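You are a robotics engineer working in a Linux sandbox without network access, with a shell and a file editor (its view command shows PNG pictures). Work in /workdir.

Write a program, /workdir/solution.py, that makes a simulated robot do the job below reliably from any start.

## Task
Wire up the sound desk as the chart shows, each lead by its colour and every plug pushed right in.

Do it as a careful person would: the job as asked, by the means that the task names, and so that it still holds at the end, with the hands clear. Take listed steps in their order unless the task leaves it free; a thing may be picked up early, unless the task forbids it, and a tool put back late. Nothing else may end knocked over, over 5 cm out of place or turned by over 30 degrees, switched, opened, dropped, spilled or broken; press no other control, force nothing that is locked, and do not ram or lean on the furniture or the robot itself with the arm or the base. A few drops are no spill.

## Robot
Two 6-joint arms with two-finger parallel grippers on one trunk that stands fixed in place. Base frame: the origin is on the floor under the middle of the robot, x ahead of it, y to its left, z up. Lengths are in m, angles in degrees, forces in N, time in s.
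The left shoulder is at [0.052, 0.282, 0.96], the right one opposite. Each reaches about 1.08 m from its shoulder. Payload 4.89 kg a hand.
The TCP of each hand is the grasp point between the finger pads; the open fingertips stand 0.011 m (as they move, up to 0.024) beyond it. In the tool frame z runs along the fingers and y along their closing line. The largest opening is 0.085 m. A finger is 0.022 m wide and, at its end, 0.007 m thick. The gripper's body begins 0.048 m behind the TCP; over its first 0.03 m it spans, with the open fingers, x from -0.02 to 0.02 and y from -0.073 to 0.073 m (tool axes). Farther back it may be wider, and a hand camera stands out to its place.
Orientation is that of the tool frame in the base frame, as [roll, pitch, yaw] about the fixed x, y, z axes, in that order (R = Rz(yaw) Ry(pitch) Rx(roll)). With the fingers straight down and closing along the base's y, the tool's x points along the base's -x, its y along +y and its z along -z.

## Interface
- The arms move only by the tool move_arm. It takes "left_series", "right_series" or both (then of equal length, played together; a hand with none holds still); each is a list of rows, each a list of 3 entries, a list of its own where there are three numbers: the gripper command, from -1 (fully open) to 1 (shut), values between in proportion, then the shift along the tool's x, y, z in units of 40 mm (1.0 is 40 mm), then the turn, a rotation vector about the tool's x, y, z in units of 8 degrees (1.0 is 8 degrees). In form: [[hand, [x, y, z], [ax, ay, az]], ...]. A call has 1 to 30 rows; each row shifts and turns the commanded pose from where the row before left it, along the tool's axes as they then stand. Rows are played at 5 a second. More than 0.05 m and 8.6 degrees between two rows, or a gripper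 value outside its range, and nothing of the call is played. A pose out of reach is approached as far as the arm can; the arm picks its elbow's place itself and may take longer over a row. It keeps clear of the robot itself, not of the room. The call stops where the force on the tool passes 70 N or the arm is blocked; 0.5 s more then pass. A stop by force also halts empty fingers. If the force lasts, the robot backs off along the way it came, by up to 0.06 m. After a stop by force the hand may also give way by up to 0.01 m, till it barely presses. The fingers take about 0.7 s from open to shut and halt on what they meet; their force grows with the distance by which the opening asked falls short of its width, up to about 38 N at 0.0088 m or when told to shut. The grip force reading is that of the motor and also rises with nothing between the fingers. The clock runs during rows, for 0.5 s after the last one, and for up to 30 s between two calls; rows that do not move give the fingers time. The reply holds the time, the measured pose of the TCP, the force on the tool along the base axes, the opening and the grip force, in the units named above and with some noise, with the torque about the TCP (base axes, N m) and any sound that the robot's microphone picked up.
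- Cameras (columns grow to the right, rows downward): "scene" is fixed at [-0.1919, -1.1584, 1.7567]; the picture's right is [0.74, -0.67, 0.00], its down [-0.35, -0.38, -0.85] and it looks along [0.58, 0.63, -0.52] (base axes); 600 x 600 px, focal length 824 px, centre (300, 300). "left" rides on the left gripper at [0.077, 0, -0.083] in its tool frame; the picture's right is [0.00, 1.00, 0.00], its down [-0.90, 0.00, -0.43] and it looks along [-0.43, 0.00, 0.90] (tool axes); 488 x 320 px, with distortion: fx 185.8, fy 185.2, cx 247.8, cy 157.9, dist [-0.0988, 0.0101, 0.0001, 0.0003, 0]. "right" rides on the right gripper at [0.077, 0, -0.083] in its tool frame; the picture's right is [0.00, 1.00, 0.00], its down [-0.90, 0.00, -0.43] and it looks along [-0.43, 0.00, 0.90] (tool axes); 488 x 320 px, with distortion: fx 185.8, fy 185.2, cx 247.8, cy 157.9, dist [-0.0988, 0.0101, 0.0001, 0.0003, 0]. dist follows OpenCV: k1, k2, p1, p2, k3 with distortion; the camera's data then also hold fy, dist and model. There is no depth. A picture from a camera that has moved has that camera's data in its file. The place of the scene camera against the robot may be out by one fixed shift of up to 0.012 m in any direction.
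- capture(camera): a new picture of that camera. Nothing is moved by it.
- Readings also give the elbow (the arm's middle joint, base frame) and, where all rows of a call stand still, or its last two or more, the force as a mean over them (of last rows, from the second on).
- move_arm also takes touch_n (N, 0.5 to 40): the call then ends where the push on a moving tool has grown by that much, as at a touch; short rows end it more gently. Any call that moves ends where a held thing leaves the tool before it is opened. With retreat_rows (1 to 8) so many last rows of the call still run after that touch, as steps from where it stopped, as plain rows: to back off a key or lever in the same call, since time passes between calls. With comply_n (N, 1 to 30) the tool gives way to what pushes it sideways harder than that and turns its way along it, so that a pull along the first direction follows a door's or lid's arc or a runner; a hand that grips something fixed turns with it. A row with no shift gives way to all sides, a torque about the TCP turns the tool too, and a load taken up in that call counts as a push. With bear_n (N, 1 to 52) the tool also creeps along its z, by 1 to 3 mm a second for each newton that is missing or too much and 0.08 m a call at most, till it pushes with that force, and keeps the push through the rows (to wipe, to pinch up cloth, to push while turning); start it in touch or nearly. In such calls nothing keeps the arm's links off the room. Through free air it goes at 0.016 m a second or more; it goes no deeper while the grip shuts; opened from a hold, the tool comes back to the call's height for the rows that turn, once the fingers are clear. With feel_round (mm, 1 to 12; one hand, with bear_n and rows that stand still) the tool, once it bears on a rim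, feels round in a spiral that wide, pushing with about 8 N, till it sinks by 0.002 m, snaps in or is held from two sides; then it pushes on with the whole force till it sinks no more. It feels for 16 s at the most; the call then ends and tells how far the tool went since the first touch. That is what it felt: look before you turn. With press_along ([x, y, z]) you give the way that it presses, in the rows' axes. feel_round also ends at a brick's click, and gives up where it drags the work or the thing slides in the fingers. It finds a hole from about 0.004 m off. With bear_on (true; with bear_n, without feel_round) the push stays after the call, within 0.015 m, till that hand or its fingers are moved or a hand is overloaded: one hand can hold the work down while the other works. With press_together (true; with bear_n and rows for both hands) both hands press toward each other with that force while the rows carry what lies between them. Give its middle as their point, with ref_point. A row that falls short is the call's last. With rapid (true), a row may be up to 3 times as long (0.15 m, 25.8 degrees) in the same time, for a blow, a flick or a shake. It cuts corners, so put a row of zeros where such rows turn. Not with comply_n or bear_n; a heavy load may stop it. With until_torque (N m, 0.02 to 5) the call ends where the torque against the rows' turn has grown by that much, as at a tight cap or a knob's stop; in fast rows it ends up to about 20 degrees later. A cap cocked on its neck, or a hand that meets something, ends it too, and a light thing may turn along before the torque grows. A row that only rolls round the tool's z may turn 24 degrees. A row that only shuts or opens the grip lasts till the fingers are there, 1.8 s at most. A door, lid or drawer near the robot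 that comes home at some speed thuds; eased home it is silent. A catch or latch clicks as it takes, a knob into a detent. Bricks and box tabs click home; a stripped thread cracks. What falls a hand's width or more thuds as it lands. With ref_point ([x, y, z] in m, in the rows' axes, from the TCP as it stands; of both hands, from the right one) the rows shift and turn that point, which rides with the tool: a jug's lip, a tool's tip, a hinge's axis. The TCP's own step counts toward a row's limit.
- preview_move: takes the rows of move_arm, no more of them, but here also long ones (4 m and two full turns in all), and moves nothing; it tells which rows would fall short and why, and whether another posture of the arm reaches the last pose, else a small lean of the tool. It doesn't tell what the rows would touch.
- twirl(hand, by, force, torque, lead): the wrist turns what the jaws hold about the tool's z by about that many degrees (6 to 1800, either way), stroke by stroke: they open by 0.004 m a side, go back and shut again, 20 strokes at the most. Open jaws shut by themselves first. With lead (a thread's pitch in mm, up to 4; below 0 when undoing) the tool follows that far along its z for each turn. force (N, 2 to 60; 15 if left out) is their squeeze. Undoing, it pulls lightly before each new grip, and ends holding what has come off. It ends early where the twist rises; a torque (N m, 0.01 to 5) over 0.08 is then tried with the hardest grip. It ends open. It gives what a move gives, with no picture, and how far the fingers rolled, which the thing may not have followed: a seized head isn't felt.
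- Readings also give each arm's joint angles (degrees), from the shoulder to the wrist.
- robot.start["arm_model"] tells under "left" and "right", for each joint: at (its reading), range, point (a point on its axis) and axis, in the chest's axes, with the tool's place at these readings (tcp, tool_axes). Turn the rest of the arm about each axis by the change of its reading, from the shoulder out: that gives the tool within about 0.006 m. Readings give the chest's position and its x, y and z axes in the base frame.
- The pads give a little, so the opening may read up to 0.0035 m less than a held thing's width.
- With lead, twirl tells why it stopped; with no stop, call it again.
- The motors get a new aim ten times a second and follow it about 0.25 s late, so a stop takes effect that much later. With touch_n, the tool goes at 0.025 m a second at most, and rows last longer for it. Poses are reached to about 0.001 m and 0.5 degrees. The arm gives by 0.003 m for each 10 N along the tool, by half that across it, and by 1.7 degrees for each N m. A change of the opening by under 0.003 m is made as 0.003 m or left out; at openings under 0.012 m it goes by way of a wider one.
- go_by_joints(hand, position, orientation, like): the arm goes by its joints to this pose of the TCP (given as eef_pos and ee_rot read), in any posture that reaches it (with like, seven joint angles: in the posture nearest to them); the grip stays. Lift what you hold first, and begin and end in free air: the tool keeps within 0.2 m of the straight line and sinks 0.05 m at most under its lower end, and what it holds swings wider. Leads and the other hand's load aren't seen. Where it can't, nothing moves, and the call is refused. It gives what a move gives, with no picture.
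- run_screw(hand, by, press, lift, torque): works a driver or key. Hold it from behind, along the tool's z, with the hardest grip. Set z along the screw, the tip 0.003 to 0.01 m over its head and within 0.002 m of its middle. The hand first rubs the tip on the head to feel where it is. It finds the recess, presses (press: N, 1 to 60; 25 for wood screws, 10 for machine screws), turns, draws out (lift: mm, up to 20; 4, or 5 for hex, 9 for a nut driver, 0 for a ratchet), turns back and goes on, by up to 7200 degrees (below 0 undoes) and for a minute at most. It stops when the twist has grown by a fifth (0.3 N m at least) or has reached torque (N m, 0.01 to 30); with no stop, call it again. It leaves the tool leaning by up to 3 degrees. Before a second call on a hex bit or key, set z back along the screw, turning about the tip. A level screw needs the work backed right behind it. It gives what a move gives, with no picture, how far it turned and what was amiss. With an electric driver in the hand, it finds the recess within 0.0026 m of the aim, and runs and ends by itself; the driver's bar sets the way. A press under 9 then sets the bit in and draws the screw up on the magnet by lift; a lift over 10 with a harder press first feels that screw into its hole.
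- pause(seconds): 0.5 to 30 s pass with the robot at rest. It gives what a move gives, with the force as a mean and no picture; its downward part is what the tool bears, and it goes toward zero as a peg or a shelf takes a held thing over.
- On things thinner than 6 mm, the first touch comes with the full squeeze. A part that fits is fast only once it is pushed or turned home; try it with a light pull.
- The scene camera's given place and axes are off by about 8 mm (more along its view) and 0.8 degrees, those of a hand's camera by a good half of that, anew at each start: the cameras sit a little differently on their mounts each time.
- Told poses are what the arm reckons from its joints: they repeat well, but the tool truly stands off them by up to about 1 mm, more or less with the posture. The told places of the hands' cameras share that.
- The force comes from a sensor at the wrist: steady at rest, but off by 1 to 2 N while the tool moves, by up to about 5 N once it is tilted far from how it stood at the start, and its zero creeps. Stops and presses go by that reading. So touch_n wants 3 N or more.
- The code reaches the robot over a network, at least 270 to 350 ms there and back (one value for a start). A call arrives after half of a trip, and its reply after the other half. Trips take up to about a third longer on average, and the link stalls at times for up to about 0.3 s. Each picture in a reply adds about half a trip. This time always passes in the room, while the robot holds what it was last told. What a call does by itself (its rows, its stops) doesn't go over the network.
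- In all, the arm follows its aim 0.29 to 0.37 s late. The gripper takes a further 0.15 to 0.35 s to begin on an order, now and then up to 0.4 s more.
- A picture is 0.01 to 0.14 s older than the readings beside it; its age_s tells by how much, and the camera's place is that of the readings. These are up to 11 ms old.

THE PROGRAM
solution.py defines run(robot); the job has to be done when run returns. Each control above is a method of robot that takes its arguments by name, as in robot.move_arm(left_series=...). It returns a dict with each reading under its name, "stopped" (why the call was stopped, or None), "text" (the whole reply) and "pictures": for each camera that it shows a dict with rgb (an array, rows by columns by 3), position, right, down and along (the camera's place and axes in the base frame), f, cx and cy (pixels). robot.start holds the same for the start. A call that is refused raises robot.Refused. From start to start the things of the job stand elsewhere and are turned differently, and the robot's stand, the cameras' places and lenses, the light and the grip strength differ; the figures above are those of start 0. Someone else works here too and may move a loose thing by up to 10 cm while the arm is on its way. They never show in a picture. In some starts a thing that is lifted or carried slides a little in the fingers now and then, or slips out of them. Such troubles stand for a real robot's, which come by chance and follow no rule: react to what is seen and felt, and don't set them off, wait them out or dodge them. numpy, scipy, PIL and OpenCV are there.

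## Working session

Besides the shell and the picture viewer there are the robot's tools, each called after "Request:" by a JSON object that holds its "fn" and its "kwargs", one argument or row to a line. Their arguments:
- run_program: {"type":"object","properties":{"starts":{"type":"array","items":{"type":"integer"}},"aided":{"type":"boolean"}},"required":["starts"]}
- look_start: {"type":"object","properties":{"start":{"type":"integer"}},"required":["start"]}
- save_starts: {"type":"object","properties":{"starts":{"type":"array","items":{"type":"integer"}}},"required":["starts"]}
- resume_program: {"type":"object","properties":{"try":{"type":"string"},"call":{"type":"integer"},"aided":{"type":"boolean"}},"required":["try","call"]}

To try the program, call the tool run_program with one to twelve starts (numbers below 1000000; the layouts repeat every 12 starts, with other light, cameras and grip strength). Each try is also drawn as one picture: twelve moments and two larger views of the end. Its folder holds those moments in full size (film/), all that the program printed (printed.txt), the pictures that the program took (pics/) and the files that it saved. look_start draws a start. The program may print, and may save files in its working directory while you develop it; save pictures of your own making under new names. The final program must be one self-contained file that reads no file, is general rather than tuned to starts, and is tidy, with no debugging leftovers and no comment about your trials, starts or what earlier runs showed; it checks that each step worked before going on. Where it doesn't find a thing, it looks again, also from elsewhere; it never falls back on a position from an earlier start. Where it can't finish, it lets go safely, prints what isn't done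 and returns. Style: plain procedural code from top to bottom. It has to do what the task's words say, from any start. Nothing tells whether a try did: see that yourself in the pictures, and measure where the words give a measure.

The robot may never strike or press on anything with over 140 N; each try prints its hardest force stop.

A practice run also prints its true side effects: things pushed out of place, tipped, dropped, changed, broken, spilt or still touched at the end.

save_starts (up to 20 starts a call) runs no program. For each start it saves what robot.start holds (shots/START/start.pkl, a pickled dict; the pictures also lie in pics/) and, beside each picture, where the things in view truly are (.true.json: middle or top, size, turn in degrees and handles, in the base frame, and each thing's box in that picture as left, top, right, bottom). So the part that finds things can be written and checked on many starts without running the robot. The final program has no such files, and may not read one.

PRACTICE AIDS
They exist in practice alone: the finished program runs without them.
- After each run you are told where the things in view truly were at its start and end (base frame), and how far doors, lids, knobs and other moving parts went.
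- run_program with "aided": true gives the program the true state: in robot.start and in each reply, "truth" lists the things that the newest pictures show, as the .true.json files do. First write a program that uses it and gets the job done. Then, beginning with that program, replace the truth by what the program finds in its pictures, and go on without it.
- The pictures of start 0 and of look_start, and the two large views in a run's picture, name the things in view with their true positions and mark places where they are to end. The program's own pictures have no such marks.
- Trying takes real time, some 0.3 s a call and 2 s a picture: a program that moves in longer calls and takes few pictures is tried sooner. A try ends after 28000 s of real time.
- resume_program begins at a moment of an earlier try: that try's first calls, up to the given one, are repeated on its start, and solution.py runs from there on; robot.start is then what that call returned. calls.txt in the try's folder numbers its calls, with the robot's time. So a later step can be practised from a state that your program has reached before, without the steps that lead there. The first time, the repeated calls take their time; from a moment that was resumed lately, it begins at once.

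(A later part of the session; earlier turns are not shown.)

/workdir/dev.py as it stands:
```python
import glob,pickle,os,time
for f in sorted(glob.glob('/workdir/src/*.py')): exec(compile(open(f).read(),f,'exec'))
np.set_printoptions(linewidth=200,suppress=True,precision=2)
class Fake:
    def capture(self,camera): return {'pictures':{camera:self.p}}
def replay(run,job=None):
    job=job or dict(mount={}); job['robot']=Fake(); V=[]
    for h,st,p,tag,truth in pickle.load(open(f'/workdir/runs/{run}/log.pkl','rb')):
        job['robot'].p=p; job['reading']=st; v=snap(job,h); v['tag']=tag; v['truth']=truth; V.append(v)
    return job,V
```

```bash
cd /workdir && cat src/f_plan.py src/h_run.py dbg.py
```

```text
# ---------------------------------------------------------------- choosing the next step
# A grip is a plug, or a point of a cord with the cord's heading there. A step names the hand
# and its grip, the socket or the spot that this goes to, and, if the whole lead is to be
# lifted, the resting place of its other plug.

def plug_pose(plug, tilt=GRIP_TILT):
    """The pose in which the fingertips hold a plug by its barrel."""
    pose = np.r_[plug, tilt, 0]
    pose[:3] += axes_of(pose) @ [0.0024, 0, -0.0196]
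    return pose


def grip_pose(step, grip):
    return plug_pose(grip) if step["is_plug"] else np.r_[grip + [0, 0, 0.0165, 0], 0, 0]


def hanging_pose(job, point):
    """The pose in which a lead hangs from its plug, with the other pin on the table at a point."""
    return np.r_[point[0] + HANGING_BEHIND, point[1], job["table"] + HANGING_LENGTH, 0, 50, 0]


def landing_of(rest):
    """Where the pin of a hanging plug has to come down for that plug to come to rest there."""
    return rest[:3] + 0.06 * direction(rest[3])


def pushing_pose(job, socket):
    """The pose in which the fingertips stand behind the barrel of a plug that is right in."""
    return moved(along(np.r_[seated_plug(job, socket), 5, 0], -0.0265), z=0.014)


def reaches_socket(job, hand, socket):
    return reaches(hand, along(pushing_pose(job, socket), 0.008))[0]


def hand_points(pose):
    """Points that outline the gripper and its camera, with the fingers ready to grip."""
    sections = [(0.011, 0.019, 0.017), (0.017, 0.044, -0.027), (0.02, 0.05, -0.041),
                (0.038, 0.038, -0.072), (0.045, 0.045, -0.18)]
    rings = [corners_of(np.linspace(-x, x, 5), np.linspace(-y, y, 7), (z,)) for x, y, z in sections]
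    outline = np.vstack([*np.linspace(rings[:-1], rings[1:], 5).reshape(-1, 35, 3),
                         corners_of((0.05, 0.105), (-0.03, 0, 0.03), (-0.06,))])
    return pose[:3] + outline @ axes_of(pose).T


def other_leads(leads, colours):
    return np.vstack([lead["points"] for colour, lead in leads.items() if colour not in colours]
                     + [np.zeros((1, 3))])


def finger_room(job, leads, step):
    """The gap between the gripper and all that it is not meant to take hold of."""
    grip, own = step["grip"], leads[step["colour"]]["points"]
    along, aside = (abs((own - grip[:3]) @ direction(grip[3] + turn)) for turn in (0, 90))
    things = np.vstack([own[(aside > 0.012) | (along > 0.05)], other_leads(leads, [step["colour"]])])
    hand = hand_points(grip_pose(step, grip))
    return min(cKDTree(things).query(hand)[0].min(), box_gap(job, hand).min())


def spot_cost(job, clutter, plug):
    """How bad a place is for a plug to lie in: near other leads, the boxes or an edge."""
    points = plug_points(plug)
    room = min(clutter.query(points)[0].min(), box_gap(job, points).min() - 0.04)
    margin = table_margin(job, points).min()
    return 4 * max(1 - room / 0.06, 0) ** 2 + 8 * max(1 - margin / 0.06, 0) ** 2


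def beside(job, socket, other, angle, distance):
    """A lying plug in front of a socket, towards the side of its lead's other socket."""
    seat = seated_plug(job, socket)
    heading = wrap(180 - angle * np.sign(socket_at(job, other)[1] - seat[1]))
    return np.r_[seat[:2] + distance * direction(heading)[:2], job["table"] + BARREL_RADIUS, heading]


def can_finish(job, plug, socket):
    return any(reaches(hand, moved(plug_pose(plug), z=0.12))[0]
               and reaches_socket(job, hand, socket) for hand in SIDE)


def first_ends(job, clutter, colour, hand):
    """The ways in which a hand can lay out a loose lead and plug in the end that it holds."""
    for socket, other in permutations(sockets_of(job, colour)[1]):
        for angle in range(45, 80, 5):
            rest = beside(job, socket, other, angle, LAID_LENGTH)
            if (reaches_socket(job, hand, socket) and can_finish(job, rest, other)
                    and reaches(hand, hanging_pose(job, landing_of(rest)))[0]):
                yield {"cost": spot_cost(job, clutter, rest), "socket": socket, "rest": rest}


def hand_overs(job, clutter, colour, hand):
    """The ways in which a hand can lay out a loose lead for the other hand to plug in."""
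    partner = partner_of(hand)
    later = min((way["cost"] for way in first_ends(job, clutter, colour, partner)), default=9)
    for x in job["low"][0] + np.arange(0.05, 0.2, 0.02):
        for y in np.arange(-0.15, 0.16, 0.05):
            spot = np.array([x, y, job["table"] + BARREL_RADIUS, 90 * SIDE[partner]])
            rest = np.r_[spot[:3] - LINKS * LINK * direction(spot[3]), -spot[3]]
            if (reaches(hand, [plug_pose(spot), hanging_pose(job, landing_of(rest))]).all()
                    and reaches(partner, plug_pose(spot))[0]):
                cost = spot_cost(job, clutter, spot) + spot_cost(job, clutter, rest) / 2
                yield {"cost": 1 + later + cost + abs(y), "spot": spot, "rest": rest}


def shifts(job, clutter, step):
    """The ways of moving a grip to the free table, nearer to where its plug can be plugged in."""
    filled, empty = sockets_of(job, step["colour"])
    grip, slack = step["grip"], LAID_LENGTH - step["from_plug"]
    if filled:
        spots = [beside(job, filled[0], empty[0], angle, share * slack)
                 for angle in range(-70, 80, 10) for share in (0.7, 0.85, 1)]
    else:
        spots = [np.array([job["low"][0] + x, grip[1] + y, grip[2], grip[3]])
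                 for x in (0.07, 0.1, 0.13) for y in (-0.1, -0.05, 0, 0.05, 0.1)]
    for spot in spots:
        if reaches(step["hand"], grip_pose(step, spot))[0]:
            useless = filled and not can_finish(job, spot, empty[0])
            way = np.linalg.norm((spot - grip)[:2])
            yield {"cost": 6 + spot_cost(job, clutter, spot) + 3 * bool(useless) + 2 * (way < 0.04)
                   + way + 10 * step["from_plug"], "spot": spot}


def grips_of(job, picture, leads, colour):
    """The loose plugs of a lead and places on its cord, each with its distance from the plug."""
    grips, filled = [], sockets_of(job, colour)[0]
    ends = [(plug, False) for plug in leads[colour]["plugs"]]
    for plug, seated in ends or [(seated_plug(job, socket), True) for socket in filled]:
        start = np.r_[plug[:2], job["table"] + BARREL_RADIUS] - LINK / 3 * direction(plug[3])
        cord = trace_cord(picture, colour, start, plug[3] + 180)
        grips += [] if seated else [(plug, 0)]
        for index in range(15 if seated else 3, min(len(cord) - 1, 33 if seated else 16), 2):
            length = (index + 2) * LINK / 6
            heading = heading_of(cord[index - 1] - cord[index + 1]) + 180 * seated
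            grips.append((np.r_[cord[index], wrap(heading)],
                          LINKS * LINK - length if seated else length))
    return grips


def overlay_cost(job, leads, step):
    """How near to a grip another lead lies across this one, and would be lifted with it."""
    colour = step["colour"]
    own = leads[colour]["points"]
    crossed = own[cKDTree(other_leads(leads, [colour])[:, :2]).query(own[:, :2])[0] < 0.005]
    if colour == job["uppermost"] or len(crossed) == 0:
        return 0
    return 6 * max(1 - np.linalg.norm(crossed - step["grip"][:3], axis=1).min() / 0.2, 0)


def steps_for(job, picture, leads, colour):
    """Every step that can be taken with a lead, each with a cost."""
    filled, empty = sockets_of(job, colour)
    clutter = cKDTree(other_leads(leads, [colour]))
    for (grip, from_plug), hand in product(grips_of(job, picture, leads, colour), SIDE):
        step = {"colour": colour, "hand": hand, "grip": grip, "from_plug": from_plug,
                "is_plug": from_plug == 0, "socket": None, "rest": None}
        room = finger_room(job, leads, step)
        if room < LEAST_ROOM or not reaches(hand, moved(grip_pose(step, grip), z=0.09))[0]:
            continue
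        cost = 2 * max(1 - room / 0.012, 0) + 10 * (grip[0] - job["low"][0]) * (not filled)
        cost += 3 * sum(failed["colour"] == colour and failed["hand"] == hand
                        and np.linalg.norm((failed["grip"] - grip)[:2]) < 0.02
                        for failed in job["failed"])
        if step["is_plug"] and not filled:
            cost += overlay_cost(job, leads, step)
            ways = [*first_ends(job, clutter, colour, hand), *hand_overs(job, clutter, colour, hand)]
        elif step["is_plug"] and reaches_socket(job, hand, empty[0]):
            ways = [{"cost": abs(grip[1] - 0.2 * SIDE[hand]), "socket": empty[0]}]
        else:
            ways = shifts(job, clutter, step)
        for way in ways:
            yield {**step, **way, "cost": cost + way["cost"]}


def choose_step(job, picture):
    """The cheapest step; a lead that has been begun is finished before another is touched."""
    leads = leads_in(job, picture)
    steps = [dict(step, cost=step["cost"] + 8 * (colour != job["uppermost"]))
             for colour in HUES if sockets_of(job, colour)[1]
             for step in steps_for(job, picture, leads, colour)]
    return min(steps, key=lambda step: step["cost"], default=None)


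# ---------------------------------------------------------------- the job

def advance(job):
    """Do the next thing that the job needs; returns whether the job is seen to be done."""
    if "low" not in job:
        survey(job, (0, -0.02, 0.015)[job["troubles"] % 3])
    elif job["unsure"]:
        secure(job, job["unsure"][0])
    elif len(job["seated"]) < len(SOCKETS):
        picture = table_picture(job, look_down(job, job["troubles"]), job["low"], job["high"], 0.0015)
        step = choose_step(job, picture)
        if step is None:
            raise RuntimeError("no loose lead is seen that can be gripped")
        job["failed"].append(step)
        take_step(job, step)
        job["failed"].pop()
    else:
        job["unsure"] = doubtful_sockets(job)
        return not job["unsure"]
    return False


def run(robot):
    job = {"robot": robot, "reading": robot.start, "opening": {hand: OPEN for hand in SIDE},
           "mount": {}, "white": {}, "seated": [], "unsure": [], "failed": [], "troubles": 0,
           "uppermost": None, "refuge": None}
    done = False
    for _ in range(MOST_STEPS):
        try:
            done = advance(job)
        except (RuntimeError, robot.Refused) as trouble:
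            print("Setback:", trouble)
            job["troubles"] += 1
            job["unsure"] = job["unsure"][1:] + job["unsure"][:1]
        for hand in SIDE:
            let_go(job, hand)
        if done or job["troubles"] == MOST_TROUBLES:
            break

    job["opening"] = {hand: OPEN for hand in SIDE}
    move(job, {hand: [parked(hand)] for hand in SIDE})
    missing = [socket_name(socket) for socket in range(len(SOCKETS))
               if socket not in job["seated"] or socket in job["unsure"]]
    print("All plugs are in." if done else "Not done: " + (", ".join(missing) or "the last check"))


# ======== debug wrapper (not part of the final program)
import pickle, time, traceback
np.set_printoptions(linewidth=200, suppress=True, precision=3)
_LOG = open("log.txt", "w"); _DATA = []; _J = {}
def _log(*a):
    r = _J.get("job", {}).get("reading", {})
    print("%6.1f" % r.get("clock", 0), *a, file=_LOG, flush=True)
def _state(job): return {k: (list(v) if isinstance(v, list) else dict(v) if isinstance(v, dict) else v) for k, v in job.items() if k not in ("robot", "reading")}
class _Rob:
    def __init__(s, r): s.r = r; s.start = r.start; s.calls = 0
    def __getattr__(s, n): return getattr(s.r, n)
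    def move_arm(s, **k):
        s.calls += 1; return s.r.move_arm(**k)
    def capture(s, camera):
        s.calls += 1; r = s.r.capture(camera=camera); _J["truth"] = r.get("truth"); return r
_snap = snap
def snap(job, hand):
    v = _snap(job, hand); v["truth"] = _J["truth"]; v["call"] = job["robot"].calls
    _DATA.append(("view", _J.get("where"), dict(v, rgb=cv2.imencode(".png", v["rgb"])[1]), _state(job)))
    return v
_move = move
def move(job, paths, step=0.04, rest=0, **o):
    _J["job"] = job
    s = _move(job, paths, step, rest, **o); r = job["reading"]
    for h in list(paths)[:1]:
        p = pose_of(job, h); e = (p - paths[h][-1]) if len(paths[h]) else np.zeros(6)
        _log("  #%d" % job["robot"].calls, _J.get("where"), h[0], (p[:3] * 1000).round(1), p[3:].round(1), "err", (e[:3] * 1000).round(1), "F", r[h + "_contact_force"], "w", r[h + "_width"], o or "", job["heard"], (s or "")[:90])
        if "thud" in job["heard"] or (s and "touch_n" not in o): print("!", r["clock"], _J.get("where"), job["heard"], (s or "")[:120])
    return s
def _wrap(name, after=None):
    f = globals()[name]
    def g(*a, **k):
        old = _J.get("where"); _J["where"] = name; t = time.process_time()
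        try:
            r = f(*a, **k)
        except RuntimeError as e:
            _log("FAIL", name, e); raise
        finally:
            _J["where"] = old
        if after: after(a, r, time.process_time() - t)
        return r
    globals()[name] = g
def _chosen(a, s, t):
    _log("STEP", s and {k: (v.round(3).tolist() if isinstance(v, np.ndarray) else round(float(v), 2) if isinstance(v, float) else v) for k, v in s.items()}, "cpu %.1f" % t)
    _DATA.append(("step", None, s and dict(s), _state(a[0])))
    if a[0]["troubles"] >= _J.get("fails", 4): raise SystemExit
    if _J.get("stop") and len(a[0]["seated"]) >= _J["stop"]: raise SystemExit
for _n in ("survey", "look_down", "back_up", "pick_up", "lay_out", "hoist", "doubtful_sockets", "put_down", "start_plug", "push_home", "let_go", "take_step", "secure"): _wrap(_n)
_wrap("choose_step", _chosen)
_wrap("look_at_box", lambda a, r, t: _log("BOX", a[2], a[0]["places"][a[2]] * [1000, 1000, 1000, 1, 1], "cpu %.1f" % t))
_wrap("fit_box", lambda a, r, t: _J.get("where") == "look_at_box" and _log("    fit %.2f" % r[0]))
_wrap("press", lambda a, r, t: _log("PRESS", "%.0f N" % r[0], r[1], "short %.1f" % (1000 * short_of(a[0], a[1], a[2]))))
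_wrap("plug_standout", lambda a, r, t: _log("STANDOUT", a[2], r))
_carry = carry
def carry(job, hand, waypoints, step=0.025):
    _carry(job, hand, waypoints, step)
    if False:
        snap(job, hand); p = pose_of(job, hand)[:3]
        _log("HANG", [((np.array(t["centre"]) - [p[0], p[1], .74]).round(3), t["tilt"]) for t in _J["truth"] if t["name"] == job["uppermost"] + " plug"])
_run = run
def run(robot):
    try: _run(_Rob(robot))
    except SystemExit: pass
    except Exception: print(traceback.format_exc()[-900:])
    finally:
        j = _J["job"]; print("seated", len(j["seated"]), "steps", sum(d[0] == "step" for d in _DATA), "clock", j["reading"]["clock"])
        pickle.dump(_DATA, open("data.pkl", "wb"))
```

```bash
cd /workdir && cat src/g_actions.py; cat show.py rd.py mkres.py ed.py
```

```text
# ---------------------------------------------------------------- looking

def parked(hand):
    return np.array([0.55, 0.45 * SIDE[hand], 1.02, 0, 0, 0])


def go_over(job, hand, pose):
    """Go to a pose from in front of the boxes, while the other hand makes room."""
    before = moved(pose, x=min(job["rail"][0] - 0.09 - pose[0], 0), z=0.02)
    partner = partner_of(hand)
    go(job, {hand: [before, pose], partner: [parked(partner)]}, rest=2)


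def look_with_both(job, x, left, right, z, heading, tilt):
    """Views of both cameras, the right hand's heading being the left one's mirrored."""
    go(job, {"left": [np.array([x, left, z, heading, tilt, 0])],
             "right": [np.array([x, right, z, -heading, tilt, 0])]}, rest=2)
    return [snap(job, hand) for hand in SIDE]


def look_down(job, troubles):
    """Views of the whole table; after each trouble they are taken from somewhere else."""
    back, apart = ((0.11, 0.25), (0.15, 0.33), (0.13, 0.18))[troubles % 3]
    left, right = (side * np.clip(apart + side * job["rail"][1], 0.15, 0.42) for side in (1, -1))
    job["opening"] = {hand: 0 for hand in SIDE}
    return look_with_both(job, job["rail"][0] - back, left, right, job["table"] + 0.23, 0, -6)


def look_at_faces(job, x, y):
    """Views of the boxes' faces, from three places of each hand along the row."""
    job["opening"] = {hand: OPEN for hand in SIDE}
    return [view for left in (0.28, 0.14, 0)
            for view in look_with_both(job, x, y + left, y + left - 0.28, 0.86, 0, 20)]


def survey(job, nudge):
    """Calibrate the cameras, and find the boxes, the chart and the table."""
    job["opening"] = {hand: OPEN for hand in SIDE}
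    fingers = look_with_both(job, 0.64 + nudge, 0.28, -0.28, 0.87, 0, 0)
    views = look_at_faces(job, 0.78 - abs(nudge), nudge)
    views += look_with_both(job, 0.8 - abs(nudge), 0.27, -0.27, 0.93 + nudge, -30, 35)
    views += look_with_both(job, 0.85 - abs(nudge), 0.14, -0.14, 0.97 + nudge, 0, 52)
    points = np.vstack([calibrate(job, hand, views[index::2], fingers[index])
                        for index, hand in enumerate(SIDE)])
    views = [mounted(view, job["mount"][view["hand"]]) for view in views]
    row = row_of_faces(points)
    job["places"] = [locate_box(views[:6], box, row, 0.42, np.arange(-0.04, 0.01, 0.004), 0.67)
                     for box in range(len(BOXES))]
    for box, place in enumerate(job["places"]):
        if place is None:
            raise RuntimeError("the %s is not found" % BOXES[box][0])
    job["rail"] = np.median(job["places"], axis=0)
    job["table"] = job["rail"][2] - SOCKET_HEIGHT
    job["chart"] = read_chart(job, views[6:], points)
    if job["chart"] is None:
        raise RuntimeError("the chart cannot be read")
    measure_table(job, look_down(job, 0))


def look_at_box(job, hand, box, y):
    """Measure a box afresh from close by, with the hand that is to work on it near that y."""
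    job["opening"][hand] = OPEN
    place, views = job["places"][box], []
    for aside in (0.025, -0.025):
        pose = np.array([place[0] - 0.085, y + aside, job["table"] + 0.115, 0, 20, 0])
        go(job, {hand: [pose]}, rest=2) if views else go_over(job, hand, pose)
        views.append(snap(job, hand))
    found = locate_box(views, box, place, 0.008, np.arange(-0.008, 0.03, 0.003), 0.55)
    if found is None:
        found = locate_box(views, box, place, 0.12, np.arange(-0.1, 0.03, 0.004), 0.67)
    if found is None:
        raise RuntimeError("the %s is not seen where it stood" % BOXES[box][0])
    job["places"][box] = found
    return views


def doubtful_sockets(job):
    """Look at all boxes; returns the sockets in which no plug is seen to be right in."""
    views = look_at_faces(job, job["rail"][0] - 0.085, job["rail"][1])
    for box, place in enumerate(job["places"]):
        found = locate_box(views, box, place, 0.008, np.arange(-0.012, 0.012, 0.003), 0.55)
        job["places"][box] = place if found is None else found
    standouts = [plug_standout(job, views, socket) for socket in range(len(SOCKETS))]
    return [socket for socket, out in enumerate(standouts) if out is None or out > RIGHT_IN]


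# ---------------------------------------------------------------- handling

def off_rail(job, box):
    """How far the more forward corner of a box's face stands ahead of the row."""
    return ((job["rail"][:3] - box_corners(job, box)) @ direction(job["rail"][3])).max()


def back_up(job, hand, socket):
    """Slide a socket's box back against the rail, which then holds it while the plug goes in."""
    job["opening"][hand] = 0.03
    pose = np.r_[socket_at(job, socket), job["rail"][3], 20, 0]
    pose[:3] += axes_of(pose) @ [0.011, 0, -fingertip(0.03)]
    go(job, {hand: [moved(along(pose, -0.015), z=0.03), along(pose, -0.012)]})
    way = off_rail(job, SOCKETS[socket][0])
    move(job, {hand: [along(pose, way + 0.006)]}, step=0.003, touch_n=12)
    move(job, {hand: [along(pose, -0.012), moved(along(pose, -0.015), z=0.04)]})


def pick_up(job, step):
    """Look at a grip from close by, and take hold of it."""
    hand, colour = step["hand"], step["colour"]
    job["opening"][hand] = GRIP_OPENING
    go_over(job, hand, moved(grip_pose(step, step["grip"]), z=0.07))
    picture = table_picture(job, [snap(job, hand)], step["grip"] - 0.09, step["grip"] + 0.09, 0.0007)
    leads = leads_in(job, picture)
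    grips = leads[colour]["plugs"]
    if step["is_plug"]:
        grips = [plug - np.r_[CLOSE_LOOK_BIAS * direction(plug[3]), 0] for plug in grips]
    else:
        grips = [np.r_[point, step["grip"][3]] for point in nearby_middle(leads[colour], step)]
    grips = [grip for grip in grips if np.linalg.norm((grip - step["grip"])[:2]) < 0.015
             and abs(wrap(grip[3] - step["grip"][3])) < 25]
    if not grips:
        raise RuntimeError("the %s lead is not where it was seen" % colour)
    step["grip"] = grips[0]
    if finger_room(job, leads, step) < LEAST_ROOM:
        raise RuntimeError("there is no room for the fingers at the %s lead" % colour)

    pose = grip_pose(step, step["grip"])
    go(job, {hand: [moved(pose, z=0.04), moved(pose, z=0.008)]}, step=0.02)
    move(job, {hand: [moved(pose, z=-0.006)]}, step=0.003, touch_n=3)
    height = pose_of(job, hand)[2] + 0.0008
    if height > pose[2] + 0.004:
        raise RuntimeError("the fingers came down on something at the %s lead" % colour)
    pose[2] = height
    go(job, {hand: [pose]})
    width = set_fingers(job, hand, 0)
    if not (0.012 < width < 0.0155 if step["is_plug"] else 0.001 < width < 0.006):
        raise RuntimeError("the fingers did not close on the %s lead alone" % colour)
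    job["uppermost"] = colour


def nearby_middle(lead, step):
    near = np.linalg.norm((lead["points"] - step["grip"][:3])[:, :2], axis=1) < 0.012
    return [lead["points"][near].mean(0)] if near.any() else []


def holds(job, hand):
    return job["opening"][hand] == 0 and job["reading"][hand + "_width"] > 0.001


def carry(job, hand, waypoints, step=0.025):
    """Move what a hand holds, and check that it still holds it."""
    width = job["reading"][hand + "_width"]
    go(job, {hand: waypoints}, step=step)
    if job["reading"][hand + "_width"] < width - 0.003:
        raise RuntimeError("the lead slipped out of the %s hand" % hand)


def hoist(job, hand):
    """Draw a lead by its plug from under the others until it hangs free; stops if it is caught."""
    now = pose_of(job, hand)
    hanging = hanging_pose(job, [job["low"][0] + 0.11, now[1]])
    carry(job, hand, [moved(now, z=0.03), moved(hanging, z=0.1 - HANGING_LENGTH)])
    go(job, {hand: [moved(hanging, z=0.035)]}, step=0.025, touch_n=4)


def lay_out(job, hand, rest, goal):
    """Set the hanging plug of a lead down, and lay the lead from there in an arc to a goal."""
    hanging = hanging_pose(job, landing_of(rest))
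    carry(job, hand, [moved(hanging, z=0.035)], step=0.02)
    carry(job, hand, [hanging], step=0.005)
    path = []
    for share in np.linspace(0.1, 1, 10):
        pose = hanging + share * (goal - hanging)
        pose[:2] = hanging[:2] + np.sin(share * np.pi / 2) * (goal - hanging)[:2]
        pose[2] = goal[2] + np.cos(share * np.pi / 2) * (hanging - goal)[2]
        path.append(pose)
    carry(job, hand, path)


def put_down(job, hand, pose):
    """Set what a hand holds on the table and let go of it."""
    carry(job, hand, [moved(pose, z=0.008)])
    move(job, {hand: [moved(pose, z=-0.004)]}, step=0.003, touch_n=3)
    set_fingers(job, hand, GRIP_OPENING)


def press(job, hand, aim, limit):
    """Advance to a pose in short steps that give way sideways, till the push passes a limit.

    Near the pose a third of that push is enough. Returns the push, and whether a plug clicked.
    """
    forward, zero = direction(aim[3]), np.array(job["reading"][hand + "_contact_force"])
    force, push, clicked = np.zeros(3), 0, False
    for _ in range(16):
        short = short_of(job, hand, aim)
        if short < -0.006 or push > (limit if short > 0.002 else limit / 3):
            break
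        give = 0.00025 * (force + push * forward + [0, 0, 0.06 * push])
        move(job, {hand: [moved(pose_of(job, hand), *(0.003 * forward + give))]})
        force = job["reading"][hand + "_contact_force"] - zero
        push, clicked = -force @ forward, clicked or "snap" in job["heard"]
    move(job, {hand: [along(pose_of(job, hand), -0.00035 * push)]})
    return push, clicked


def start_plug(job, hand, socket):
    """Slide the held plug into a socket as far as the grip bears, feeling about for the hole."""
    home = plug_pose(seated_plug(job, socket))
    for left, up in HOLE_SEARCH:
        aim = moved(home, y=left / 1000, z=up / 1000)
        for _ in range(2):
            carry(job, hand, [along(aim, -0.036)], step=0.015)
        move(job, {hand: [along(aim, -0.022)]}, step=0.002, touch_n=5)
        if short_of(job, hand, aim) < 0.028:
            press(job, hand, along(aim, -0.005), 11)
        if short_of(job, hand, aim) < 0.021:
            return
    raise RuntimeError("the hole of %s was not found" % socket_name(socket))


def short_of(job, hand, pose):
    return (pose - pose_of(job, hand))[:3] @ direction(pose[3])


def push_home(job, hand, socket, standout):
    """Push a plug that sits in its socket right in, with the fingertips behind its barrel."""
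    home = pushing_pose(job, socket)
    set_fingers(job, hand, 0.02)
    go(job, {hand: [along(home, -standout - 0.006)]}, step=0.015)
    set_fingers(job, hand, 0.0105)
    push, clicked = press(job, hand, home, 45)
    short = short_of(job, hand, home)
    move(job, {hand: [along(pose_of(job, hand), -0.006)]})
    if not (push > 12 and (clicked or abs(short) < 0.002)):
        raise RuntimeError("the plug did not go home in %s" % socket_name(socket))


def secure(job, socket):
    """Look from close by whether a socket holds its plug, and push that home if it stands out."""
    y = socket_at(job, socket)[1]
    hand = "left" if y > 0 else "right"
    standout = plug_standout(job, look_at_box(job, hand, SOCKETS[socket][0], y), socket)
    job["seated"] = [other for other in job["seated"] if other != socket]
    if standout is not None:
        job["seated"].append(socket)
        job["opening"][hand] = 0.02
        go(job, {hand: [moved(along(pushing_pose(job, socket), -standout - 0.006), z=0.03)]})
        push_home(job, hand, socket, standout)
    job["unsure"].remove(socket)


def take_step(job, step):
    hand, socket, rest = step["hand"], step["socket"], step["rest"]
    if socket is None:
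        goal = moved(grip_pose(step, step["spot"]), z=0.03)
    else:
        box, y = SOCKETS[socket][0], socket_at(job, socket)[1]
        look_at_box(job, hand, box, y)
        if off_rail(job, box) > 0.003:
            back_up(job, hand, socket)
            look_at_box(job, hand, box, y)
        goal = moved(along(plug_pose(seated_plug(job, socket)), -0.055), z=0.03)

    job["refuge"] = step["grip"]
    pick_up(job, step)
    if rest is None:
        now = pose_of(job, hand)
        carry(job, hand, [moved(now, z=goal[2] - now[2]), goal])
    else:
        hoist(job, hand)
        side = -np.sign(rest[3])
        job["refuge"] = np.r_[rest[:3] + [0, 0.3 * side, 0], 90 * side]
        lay_out(job, hand, rest, goal)

    if socket is None:
        put_down(job, hand, grip_pose(step, step["spot"]))
    else:
        job["unsure"].append(socket)
        start_plug(job, hand, socket)
        job["seated"].append(socket)
        push_home(job, hand, socket, short_of(job, hand, plug_pose(seated_plug(job, socket))))
        job["unsure"].remove(socket)


def let_go(job, hand):
    """Put down in a safe place what a hand may still hold, and lift the hand clear."""
    now = pose_of(job, hand)
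    if "low" not in job or now[2] > job["table"] + 0.1 and not holds(job, hand):
        return
    if holds(job, hand) and now[2] > job["table"] + 0.035:
        pose = plug_pose(job["refuge"])
        move(job, {hand: [moved(now, x=-0.03), moved(now, x=-0.04, z=0.03), moved(pose, z=0.05),
                          moved(pose, z=0.008)]}, step=0.025)
        move(job, {hand: [moved(pose, z=-0.004)]}, step=0.003, touch_n=3)
    if job["opening"][hand] < GRIP_OPENING:
        set_fingers(job, hand, GRIP_OPENING)
    now = pose_of(job, hand)
    move(job, {hand: [moved(now, z=job["table"] + 0.17 - now[2])]})
# show.py run call... -> montage of logged views (upside down corrected)
import sys,pickle,cv2,numpy as np
D=pickle.load(open(f'/workdir/runs/{sys.argv[1]}/data.pkl','rb')); V=[d for d in D if d[0]=='view']
if len(sys.argv)==2: print([(d[2]['call'],d[1],d[2]['hand'][0]) for d in V]); sys.exit()
ims=[]
for c in sys.argv[2:]:
    d=min(V,key=lambda d:abs(d[2]['call']-int(c))); im=cv2.imdecode(d[2]['rgb'],1)[::-1,::-1,::-1].copy()
    cv2.putText(im,f"{d[2]['call']} {d[1]} {d[2]['hand']}",(3,14),0,0.5,(0,255,255),1); ims.append(im)
n=min(3,len(ims)) if len(ims)!=4 else 2
while len(ims)%n: ims.append(ims[0]*0)
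cv2.imwrite('/workdir/v/a.png',np.vstack([np.hstack(ims[i:i+n]) for i in range(0,len(ims),n)]))
from dev import *
def load(run):
    D=pickle.load(open(f'/workdir/runs/{run}/data.pkl','rb'))
    for d in D:
        if d[0]=='view':
            d[2]['rgb']=cv2.imdecode(d[2]['rgb'],1)
    return D
# mkres.py run call body.py : solution.py that restores the job state of that moment and runs body(job)
import sys,pickle,base64,subprocess
D=pickle.load(open(f'/workdir/runs/{sys.argv[1]}/data.pkl','rb')); c=int(sys.argv[2])
st=[d[3] for d in D if d[0]=='view' and d[2]['call']<=c][-1]
open('/workdir/v/extra.py','w').write(f'''
import base64
_STATE=pickle.loads(base64.b64decode({base64.b64encode(pickle.dumps(st))!r}))
{open(sys.argv[3]).read()}
def _run(robot):
    job=dict(_STATE,robot=robot,reading=robot.start); _J["job"]=job
    job["opening"]={{h:(0 if job["reading"][h+"_finger_force"]>10 else job["reading"][h+"_width"]) for h in SIDE}}
    body(job)
''')
subprocess.run(['/workdir/build.sh','dbg','v/extra.py'])
def sub(p,a,b,n=1):
    p='/workdir/src/'+p if '/' not in p else p; s=open(p).read(); assert s.count(a)>=1,(p,a); open(p,'w').write(s.replace(a,b))
def fn(p,name,new):
    import re
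    p='/workdir/src/'+p; s=open(p).read(); a=s.index('\ndef '+name+'(')+1
    m=re.search(r'\n\n\n(?=\S)',s[a:]); b=a+m.start()+1 if m else len(s)
    open(p,'w').write(s[:a]+new.strip('\n')+'\n'+s[b:] if new else s[:a]+s[b+2:])
```

```bash
cd /workdir && awk '$1>=130 && $1<=300' runs/015_start23/log.txt | cut -c1-190 | head -150
```

```text
 130.9   #61 push_home l [817.4 -59.1 787.8] [ 0.2  5.4 -0.1] err [0.4 0.5 0.5] F [0.1, -0.2, 0.3] w 0.0103   
 132.9   #62 let_go l [817.2 -59.3 787.8] [ 0.2  5.4 -0.1] err [0. 0. 0.] F [-0.1, -0.6, 0.4] w 0.0245   
 134.7   #63 let_go l [818.  -60.3 910.7] [ 0.2  5.4 -0.1] err [ 0.8 -1.  -0.6] F [0.2, -0.6, -0.8] w 0.0245   
 137.5   #64 look_down l [755.9 169.1 972.4] [ 0.1 -6.2  0.2] err [0.  0.2 1.1] F [-0.1, -0.6, 0.3] w 0.0   
 137.5 STEP {'colour': 'green', 'hand': 'left', 'grip': [0.661, 0.199, 0.748, 90.406], 'from_plug': 0, 'is_plug': True, 'socket': 1, 'rest': None, 'cost': 0.0} cpu 2.2
 144.0   #67 look_at_box l [780.8  77.2 856.6] [ 0.1 20.  -0.1] err [ 0.1 -0.2  0.3] F [-0.1, -0.4, -0.4] w 0.0852   
 146.4   #69 look_at_box l [780.1  27.1 855.8] [ 0.1 19.9 -0.1] err [-0.6 -0.3 -0.5] F [0.5, -0.2, -0.2] w 0.0852   
 146.4     fit 0.87
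 146.4     fit 0.35
 146.4     fit 0.32
 146.4 BOX 1 [865.485  51.685 772.539   0.595   0.688] cpu 0.7
 152.0   #71 pick_up l [662.3 194.3 837.1] [90.2  8.1  0. ] err [ 0.9  0.8 -0.2] F [-0.2, 0.3, -0.1] w 0.024   
 154.4   #73 pick_up l [661.2 191.1 775.8] [90.2  8.1  0. ] err [ 0.5 -0.3  0.5] F [0.1, -0.7, 0.6] w 0.024   
 156.5   #74 pick_up l [661.2 191.1 764.3] [90.2  8.1  0. ] err [ 0.5 -0.3  3. ] F [-0.4, -0.3, 0.6] w 0.024 {'touch_n': 3}  stopped in row 5 (left hand): the force on the tool changed by as
 157.7   #75 pick_up l [660.3 192.  765.4] [90.7  7.8 -0.4] err [-0.4  0.6  0.3] F [-0.4, -0.2, -0.5] w 0.024   
 159.9   #76 pick_up l [660.2 192.  765.3] [90.6  7.9 -0.3] err [0. 0. 0.] F [-0.2, 0.0, -0.6] w 0.0137   
 164.2   #77 take_step l [790.4  49.9 821.2] [0.4 7.8 0.2] err [ 0.  -1.  -0.4] F [-0.2, -0.1, 0.0] w 0.0139   
 165.9   #78 start_plug l [809.5  51.1 792.1] [ 0.5  8.2 -0.2] err [ 0.1 -0.   0.5] F [-0.4, 0.0, 0.2] w 0.0139   
 167.1   #79 start_plug l [809.4  51.  790.9] [0.9 7.9 0.1] err [ 0.  -0.1 -0.7] F [-0.2, -0.3, 0.1] w 0.0137   
 169.7   #80 start_plug l [822.1  51.7 790.9] [ 0.4  7.8 -0.3] err [-1.3  0.5 -0.7] F [-1.5, -0.6, -1.9] w 0.0137 {'touch_n': 5}  
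 171.0   #81 press l [823.4  51.5 790.1] [ 0.4  7.3 -0.2] err [-1.7 -0.2 -0.8] F [-7.6, 0.5, -2.2] w 0.0137   
 172.2   #82 press l [824.9  51.3 790.5] [ 0.4  7.1 -0.2] err [-1.5 -0.5  0.4] F [-14.5, 0.6, 0.7] w 0.0137   
 173.5   #83 press l [824.8  51.4 790.3] [ 0.4  7.5 -0.3] err [ 4.4  0.1 -0.2] F [-0.3, -0.5, -2.8] w 0.0137   
 173.5 PRESS 13 N False short 15.6
 175.8   #84 push_home l [824.3  52.1 792. ] [ 0.5  7.8 -0.2] err [0. 0. 0.] F [-0.1, -0.3, 0.0] w 0.0197   
 177.3   #85 push_home l [797.9  50.7 786.4] [ 0.4  5.4 -0.1] err [ 0.5 -0.3 -0.1] F [0.6, 0.1, -0.6] w 0.0197   
 179.2   #86 push_home l [798.   50.9 786.3] [0.4 5.4 0. ] err [0. 0. 0.] F [0.4, 0.0, -0.5] w 0.0108   
 180.5   #87 press l [800.5  51.  786. ] [0.4 5.3 0. ] err [-0.5  0.1 -0.3] F [0.2, -0.6, -0.2] w 0.0108   
 181.8   #88 press l [801.9  50.6 786.1] [0.5 5.  0. ] err [-1.6 -0.3  0. ] F [-5.2, 0.3, 0.9] w 0.0108   
 183.0   #89 press l [802.3  50.5 785.6] [0.6 4.5 0.1] err [-2.6 -0.2 -0.9] F [-12.7, 0.4, 1.3] w 0.0108   
 184.2   #90 press l [802.8  50.6 785.3] [0.6 4.  0.1] err [-2.5 -0.1 -0.9] F [-19.8, 1.1, 0.2] w 0.0108   
 185.4   #91 press l [803.1  50.6 785. ] [0.7 3.6 0.2] err [-2.7 -0.4 -0.8] F [-29.0, 1.8, 0.7] w 0.0113   
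 186.7   #92 press l [803.3  50.4 785. ] [0.7 3.1 0.2] err [-2.8 -0.8 -0.7] F [-36.6, 2.3, 1.1] w 0.0113   
 187.9   #93 press l [803.5  50.5 785.1] [0.7 2.7 0.2] err [-2.8 -0.6 -0.9] F [-42.4, 1.2, -1.3] w 0.0113   
 189.2   #94 press l [803.8  50.6 785.2] [0.7 2.3 0.2] err [-2.7 -0.3 -0.3] F [-50.2, 1.7, 0.0] w 0.0113   
 190.4   #95 press l [803.1  52.7 789.3] [0.5 4.9 0. ] err [17.   2.3  4.1] F [-3.8, -0.6, -0.1] w 0.0113   
 190.4 PRESS 51 N False short 20.9
 191.7   #96 push_home l [797.5  52.9 789.3] [0.5 5.2 0. ] err [0.4 0.3 0. ] F [0.1, 0.3, -0.4] w 0.0108   
 191.7 FAIL push_home the plug did not go home in JINGLES OUT
 191.7 FAIL take_step the plug did not go home in JINGLES OUT
 193.8   #97 let_go l [797.4  53.  789.3] [0.5 5.2 0. ] err [0. 0. 0.] F [0.2, 0.2, -0.2] w 0.0235   
 195.7   #98 let_go l [797.6  53.1 911.2] [0.5 5.2 0. ] err [ 0.2  0.1 -0.1] F [-0.3, -0.3, -0.2] w 0.0235   
 197.9   #99 look_at_box l [780.5  76.5 856.6] [-0.1 19.9 -0.3] err [ 0.  -0.2  0.3] F [-0.2, -0.4, 0.3] w 0.0852   
 200.3   #101 look_at_box l [780.1  26.  855.4] [ 0.4 20.   0.2] err [-0.4 -0.7 -0.9] F [0.2, -0.5, -0.4] w 0.0852   
 200.3     fit 0.81
 200.3     fit 0.31
 200.3     fit 0.34
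 200.3 BOX 1 [867.105  51.822 772.312   0.416   0.809] cpu 0.6
 200.3 STANDOUT 1 0.025500000000000002
 203.7   #103 secure l [794.5  52.5 817.1] [0.3 5.  0.2] err [0.4 1.2 0.8] F [-0.4, -0.5, 0.8] w 0.0199   
 205.3   #104 push_home l [794.4  52.5 817.2] [0.3 5.  0.2] err [0. 0. 0.] F [-0.5, -0.8, 0.7] w 0.0199   
 207.1   #105 push_home l [794.4  50.6 786. ] [0.3 5.  0.1] err [ 0.3 -0.7 -0.3] F [-0.2, -0.6, 0.4] w 0.0199   
 209.0   #106 push_home l [794.4  50.6 786. ] [0.3 5.  0.2] err [0. 0. 0.] F [-0.3, 0.0, 0.7] w 0.0108   
 210.2   #107 press l [797.   50.8 786.2] [0.3 5.  0.2] err [-0.4  0.2  0.2] F [-0.2, -0.5, 0.3] w 0.0108   
 211.4   #108 press l [800.8  50.4 786.2] [0.3 5.  0.2] err [ 0.8 -0.3  0.1] F [-0.6, -0.2, 0.2] w 0.0108   
 212.6   #109 press l [801.7  50.5 785.6] [0.3 4.8 0.2] err [-2.1  0.1 -0.5] F [-7.0, 0.4, 2.2] w 0.0108   
 213.8   #110 press l [802.   50.6 785.6] [ 0.4  4.4 -0. ] err [-2.7 -0.  -0.5] F [-12.4, 0.7, 1.2] w 0.0108   
 215.0   #111 press l [802.6  50.7 785.3] [0.5 4.  0. ] err [-2.4 -0.1 -0.6] F [-20.8, 0.6, 1.3] w 0.0108   
 216.2   #112 press l [802.9  50.7 785.1] [0.6 3.5 0. ] err [-2.7 -0.2 -0.7] F [-29.9, 1.4, 0.9] w 0.0113   
 217.5   #113 press l [803.2  50.5 784.8] [0.6 3.  0.1] err [-2.7 -0.6 -0.8] F [-37.2, 1.6, 0.7] w 0.0113   
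 218.7   #114 press l [803.6  50.5 784.6] [0.7 2.7 0.2] err [-2.6 -0.5 -0.8] F [-46.1, 2.8, 1.9] w 0.0113   
 219.9   #115 press l [802.2  52.6 787.4] [ 0.4  4.8 -0.1] err [14.6  2.3  2.8] F [-2.3, -0.3, 0.2] w 0.0108   
 219.9 PRESS 46 N False short 23.4
 221.1   #116 push_home l [796.7  52.  787.8] [ 0.4  5.1 -0.1] err [ 0.5 -0.6  0.4] F [-0.2, 0.0, 0.0] w 0.0108   
 221.1 FAIL push_home the plug did not go home in JINGLES OUT
 221.1 FAIL secure the plug did not go home in JINGLES OUT
 223.1   #117 let_go l [796.7  52.  787.7] [ 0.4  5.1 -0.1] err [0. 0. 0.] F [-0.1, -0.1, 0.1] w 0.024   
 225.0   #118 let_go l [796.4  52.1 910.7] [ 0.4  5.1 -0.1] err [-0.3  0.1 -0.6] F [-0.4, -0.4, -0.1] w 0.024   
 227.2   #119 look_at_box l [781.7  76.7 856.5] [-0.1 20.   0.1] err [-0.4 -0.1  0.2] F [0.0, -0.1, 0.2] w 0.0847   
 229.6   #121 look_at_box l [782.1  26.2 856.6] [-0.1 19.9  0.1] err [-0.  -0.6  0.3] F [-0.1, 0.0, -0.1] w 0.0847   
 229.6     fit 0.81
 229.6     fit 0.30
 229.6     fit 0.32
 229.6 BOX 1 [867.05   51.516 772.234   0.495   0.671] cpu 0.6
 229.6 STANDOUT 1 0.025
 232.9   #123 secure l [795.1  51.6 816.7] [ 0.6  5.  -0.3] err [0.5 0.7 0.5] F [-0.5, -0.8, 0.5] w 0.0199   
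 234.5   #124 push_home l [795.1  51.6 816.7] [ 0.6  5.  -0.3] err [0. 0. 0.] F [-0.4, -0.8, 0.3] w 0.0199   
 236.2   #125 push_home l [794.2  50.5 785.7] [0.6 5.2 0.1] err [-0.4 -0.4 -0.5] F [0.0, -0.4, 0.5] w 0.0199   
 238.2   #126 push_home l [794.2  50.6 785.6] [0.6 5.3 0.1] err [0. 0. 0.] F [0.0, -0.4, 0.4] w 0.0101   
 239.4   #127 press l [797.1  51.  785.5] [0.6 5.2 0.1] err [-0.1  0.4 -0.1] F [0.1, -0.8, 0.3] w 0.0101   
 240.6   #128 press l [800.2  51.3 785.5] [0.6 5.2 0.1] err [0.1 0.4 0. ] F [0.0, -0.5, 0.0] w 0.0101   
 242.0   #129 press l [802.4  50.8 785.4] [0.5 5.1 0.1] err [-0.8 -0.5 -0. ] F [-5.0, -0.3, 0.9] w 0.0101   
 243.2   #130 press l [802.7  50.6 784.9] [0.6 4.6 0.2] err [-2.7 -0.3 -0.7] F [-11.5, 1.4, 1.9] w 0.0101   
 244.4   #131 press l [803.   50.4 784.7] [0.5 4.1 0.2] err [-2.7 -0.7 -0.7] F [-21.6, 0.8, 1.8] w 0.0101   
 245.7   #132 press l [803.3  50.4 784.7] [0.5 3.7 0.2] err [-2.7 -0.4 -0.7] F [-27.7, -0.3, 1.0] w 0.0101   
 246.9   #133 press l [803.5  50.4 784.6] [0.4 3.2 0.3] err [-2.8 -0.1 -0.7] F [-34.6, -0.5, 0.7] w 0.0101   
 248.1   #134 press l [803.9  50.4 784.7] [0.5 2.8 0.3] err [-2.6 -0.1 -0.5] F [-43.6, 0.3, 0.0] w 0.0108   
 249.3   #135 press l [804.2  50.4 784.4] [0.7 2.4 0.3] err [-2.7 -0.3 -0.9] F [-51.1, 0.7, 1.3] w 0.0108   
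 250.6   #136 press l [803.4  52.  788.1] [0.6 5.  0.1] err [17.1  1.8  3.7] F [-2.8, -0.6, -0.8] w 0.0103   
 250.6 PRESS 51 N False short 22.1
 251.8   #137 push_home l [797.1  52.3 788.4] [0.5 5.1 0.1] err [-0.3  0.4  0.3] F [0.0, -0.4, -0.2] w 0.0101   
 251.8 FAIL push_home the plug did not go home in JINGLES OUT
 251.8 FAIL secure the plug did not go home in JINGLES OUT
 253.8   #138 let_go l [797.1  52.3 788.4] [0.5 5.1 0.1] err [0. 0. 0.] F [0.1, -0.4, -0.2] w 0.024   
 255.7   #139 let_go l [796.8  52.  910.7] [0.5 5.1 0.1] err [-0.3 -0.3 -0.6] F [-0.2, -0.6, 0.5] w 0.024   
 258.2   #140 look_at_box l [782.3  76.8 856.6] [ 0.  19.8 -0.2] err [0.2 0.3 0.3] F [0.0, -0.2, 0.3] w 0.0852   
 260.6   #142 look_at_box l [782.1  26.1 856.2] [ 0.1 20.1  0.2] err [ 0.  -0.4 -0.1] F [-0.3, 0.0, 0.1] w 0.0852   
 260.6     fit 0.82
 260.6     fit 0.30
 260.6     fit 0.33
 260.6 BOX 1 [866.941  51.703 772.282   0.132   0.537] cpu 0.7
 260.6 STANDOUT 1 0.0205
 264.1   #144 secure l [799.1  51.9 816.2] [ 0.1  5.3 -0.1] err [ 0.2  0.4 -0.1] F [-0.7, -0.5, 0.3] w 0.0199   
 265.8   #145 push_home l [799.1  51.9 816.3] [ 0.1  5.4 -0.1] err [0. 0. 0.] F [-0.6, -0.6, 0.4] w 0.0199   
 267.5   #146 push_home l [798.9  51.3 785.7] [0.1 4.6 0. ] err [-0.  -0.2 -0.6] F [0.2, -0.5, 0.3] w 0.0199   
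 269.5   #147 push_home l [798.9  51.6 785.7] [0.1 4.7 0. ] err [0. 0. 0.] F [0.0, -0.7, 0.6] w 0.0101   
 270.7   #148 press l [801.7  52.  785.7] [0.1 4.7 0. ] err [-0.2  0.4  0. ] F [-0.8, -1.0, 0.6] w 0.0101   
 271.9   #149 press l [803.9  51.6 785.2] [0.1 4.4 0.1] err [-0.8 -0.3 -0.5] F [-4.6, 0.2, 0.0] w 0.0101   
 273.2   #150 press l [805.5  51.4 785.6] [0.  4.3 0.1] err [-1.4 -0.4  0.5] F [-8.0, 0.0, -0.1] w 0.0101   
 274.5   #151 press l [809.3  51.9 785.7] [0.  4.4 0.1] err [0.8 0.3 0.2] F [-5.9, -0.6, 1.1] w 0.0101   
 275.7   #152 press l [810.9  51.4 786.3] [0.  4.3 0.1] err [-1.4 -0.5  0.4] F [-9.1, 0.1, 1.1] w 0.0101   
 276.9   #153 press l [812.1  51.3 786.6] [0.  4.  0.1] err [-1.8 -0.3  0. ] F [-14.6, -0.4, 2.4] w 0.0101   
 278.2   #154 press l [813.7  51.3 786.4] [0.  3.8 0.1] err [-1.4 -0.1 -0.9] F [-18.5, -0.7, 1.4] w 0.0103   
 279.4   #155 press l [819.5  51.8 787. ] [0.1 4.  0.1] err [2.8 0.5 0.1] F [-12.3, -1.2, 0.4] w 0.0103   
 280.6   #156 press l [822.6  51.6 787. ] [0.1 4.1 0.1] err [ 0.1 -0.1 -0.1] F [-9.8, -0.3, -0.3] w 0.0103  heard: snap 
 281.8   #157 press l [824.1  51.3 786.9] [0.1 4.  0.1] err [-1.5 -0.4 -0. ] F [-12.5, 0.3, -0.1] w 0.0103   
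 283.0   #158 press l [824.5  51.2 786.8] [0.1 3.6 0.2] err [-2.6 -0.4 -0.1] F [-22.8, 0.1, 1.9] w 0.0103   
 284.2   #159 press l [823.6  52.4 787.6] [-0.   4.5 -0. ] err [7.1 1.2 0.8] F [-2.8, -2.1, -1.0] w 0.0101   
 284.2 PRESS 23 N True short 1.8
 285.6   #160 push_home l [817.5  53.  787.6] [0.1 4.7 0. ] err [-0.1  0.6  0. ] F [-0.4, -0.3, 0.4] w 0.0101   
 287.6   #161 let_go l [817.5  53.  787.5] [0.1 4.7 0. ] err [0. 0. 0.] F [-0.3, -0.5, 0.3] w 0.024   
 289.5   #162 let_go l [817.5  52.7 911. ] [0.1 4.7 0. ] err [ 0.  -0.3 -0.3] F [-0.4, -0.7, -0.1] w 0.024   
 292.3   #163 look_down l [756.2 168.9 971.7] [ 0.1 -6.  -0. ] err [0.3 0.  0.4] F [-0.3, -0.2, -0.4] w 0.0   
 292.3 STEP {'colour': 'red', 'hand': 'right', 'grip': [0.694, -0.462, 0.748, -92.946], 'from_plug': 0, 'is_plug': True, 'socket': 5, 'rest': [0.691, -0.421, 0.748, -120.0], 'cost': 9.12} cp
 298.4   #166 look_at_box r [ 780.3 -120.2  856.2] [-0.2 20.  -0. ] err [-0.4 -0.9 -0.1] F [-1.1, 1.2, 0.3] w 0.0847   
```

```bash
cd /workdir && ls runs/015_start23 runs/015_start23/film; python show.py 015_start23
```

```text
runs/015_start23:
calls.txt
data.pkl
film
film.png
log.txt
pics
printed.txt
solution.py

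runs/015_start23/film:
00_0s.png
01_40s.png
02_71s.png
03_106s.png
04_133s.png
05_174s.png
06_205s.png
07_256s.png
08_319s.png
09_396s.png
10_494s.png
11_588s.png
[(2, 'survey', 'l'), (3, 'survey', 'r'), (5, 'survey', 'l'), (6, 'survey', 'r'), (8, 'survey', 'l'), (9, 'survey', 'r'), (11, 'survey', 'l'), (12, 'survey', 'r'), (14, 'survey', 'l'), (15, 'survey', 'r'), (17, 'survey', 'l'), (18, 'survey', 'r'), (20, 'look_down', 'l'), (21, 'look_down', 'r'), (23, 'look_down', 'l'), (24, 'look_down', 'r'), (26, 'look_at_box', 'l'), (28, 'look_at_box', 'l'), (30, 'pick_up', 'l'), (65, 'look_down', 'l'), (66, 'look_down', 'r'), (68, 'look_at_box', 'l'), (70, 'look_at_box', 'l'), (72, 'pick_up', 'l'), (100, 'look_at_box', 'l'), (102, 'look_at_box', 'l'), (120, 'look_at_box', 'l'), (122, 'look_at_box', 'l'), (141, 'look_at_box', 'l'), (143, 'look_at_box', 'l'), (164, 'look_down', 'l'), (165, 'look_down', 'r'), (167, 'look_at_box', 'r'), (169, 'look_at_box', 'r'), (171, 'pick_up', 'r'), (209, 'look_down', 'l'), (210, 'look_down', 'r'), (212, 'look_at_box', 'r'), (214, 'look_at_box', 'r'), (216, 'pick_up', 'r'), (247, 'look_down', 'l'), (248, 'look_down', 'r'), (250, 'look_at_box', 'r'), (252, 'look_at_box', 'r'), (254, 'pick_up', 'r'), (306, 'look_at_box', 'r'), (308, 'look_at_box', 'r'), (310, 'look_down', 'l'), (311, 'look_down', 'r')]
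```

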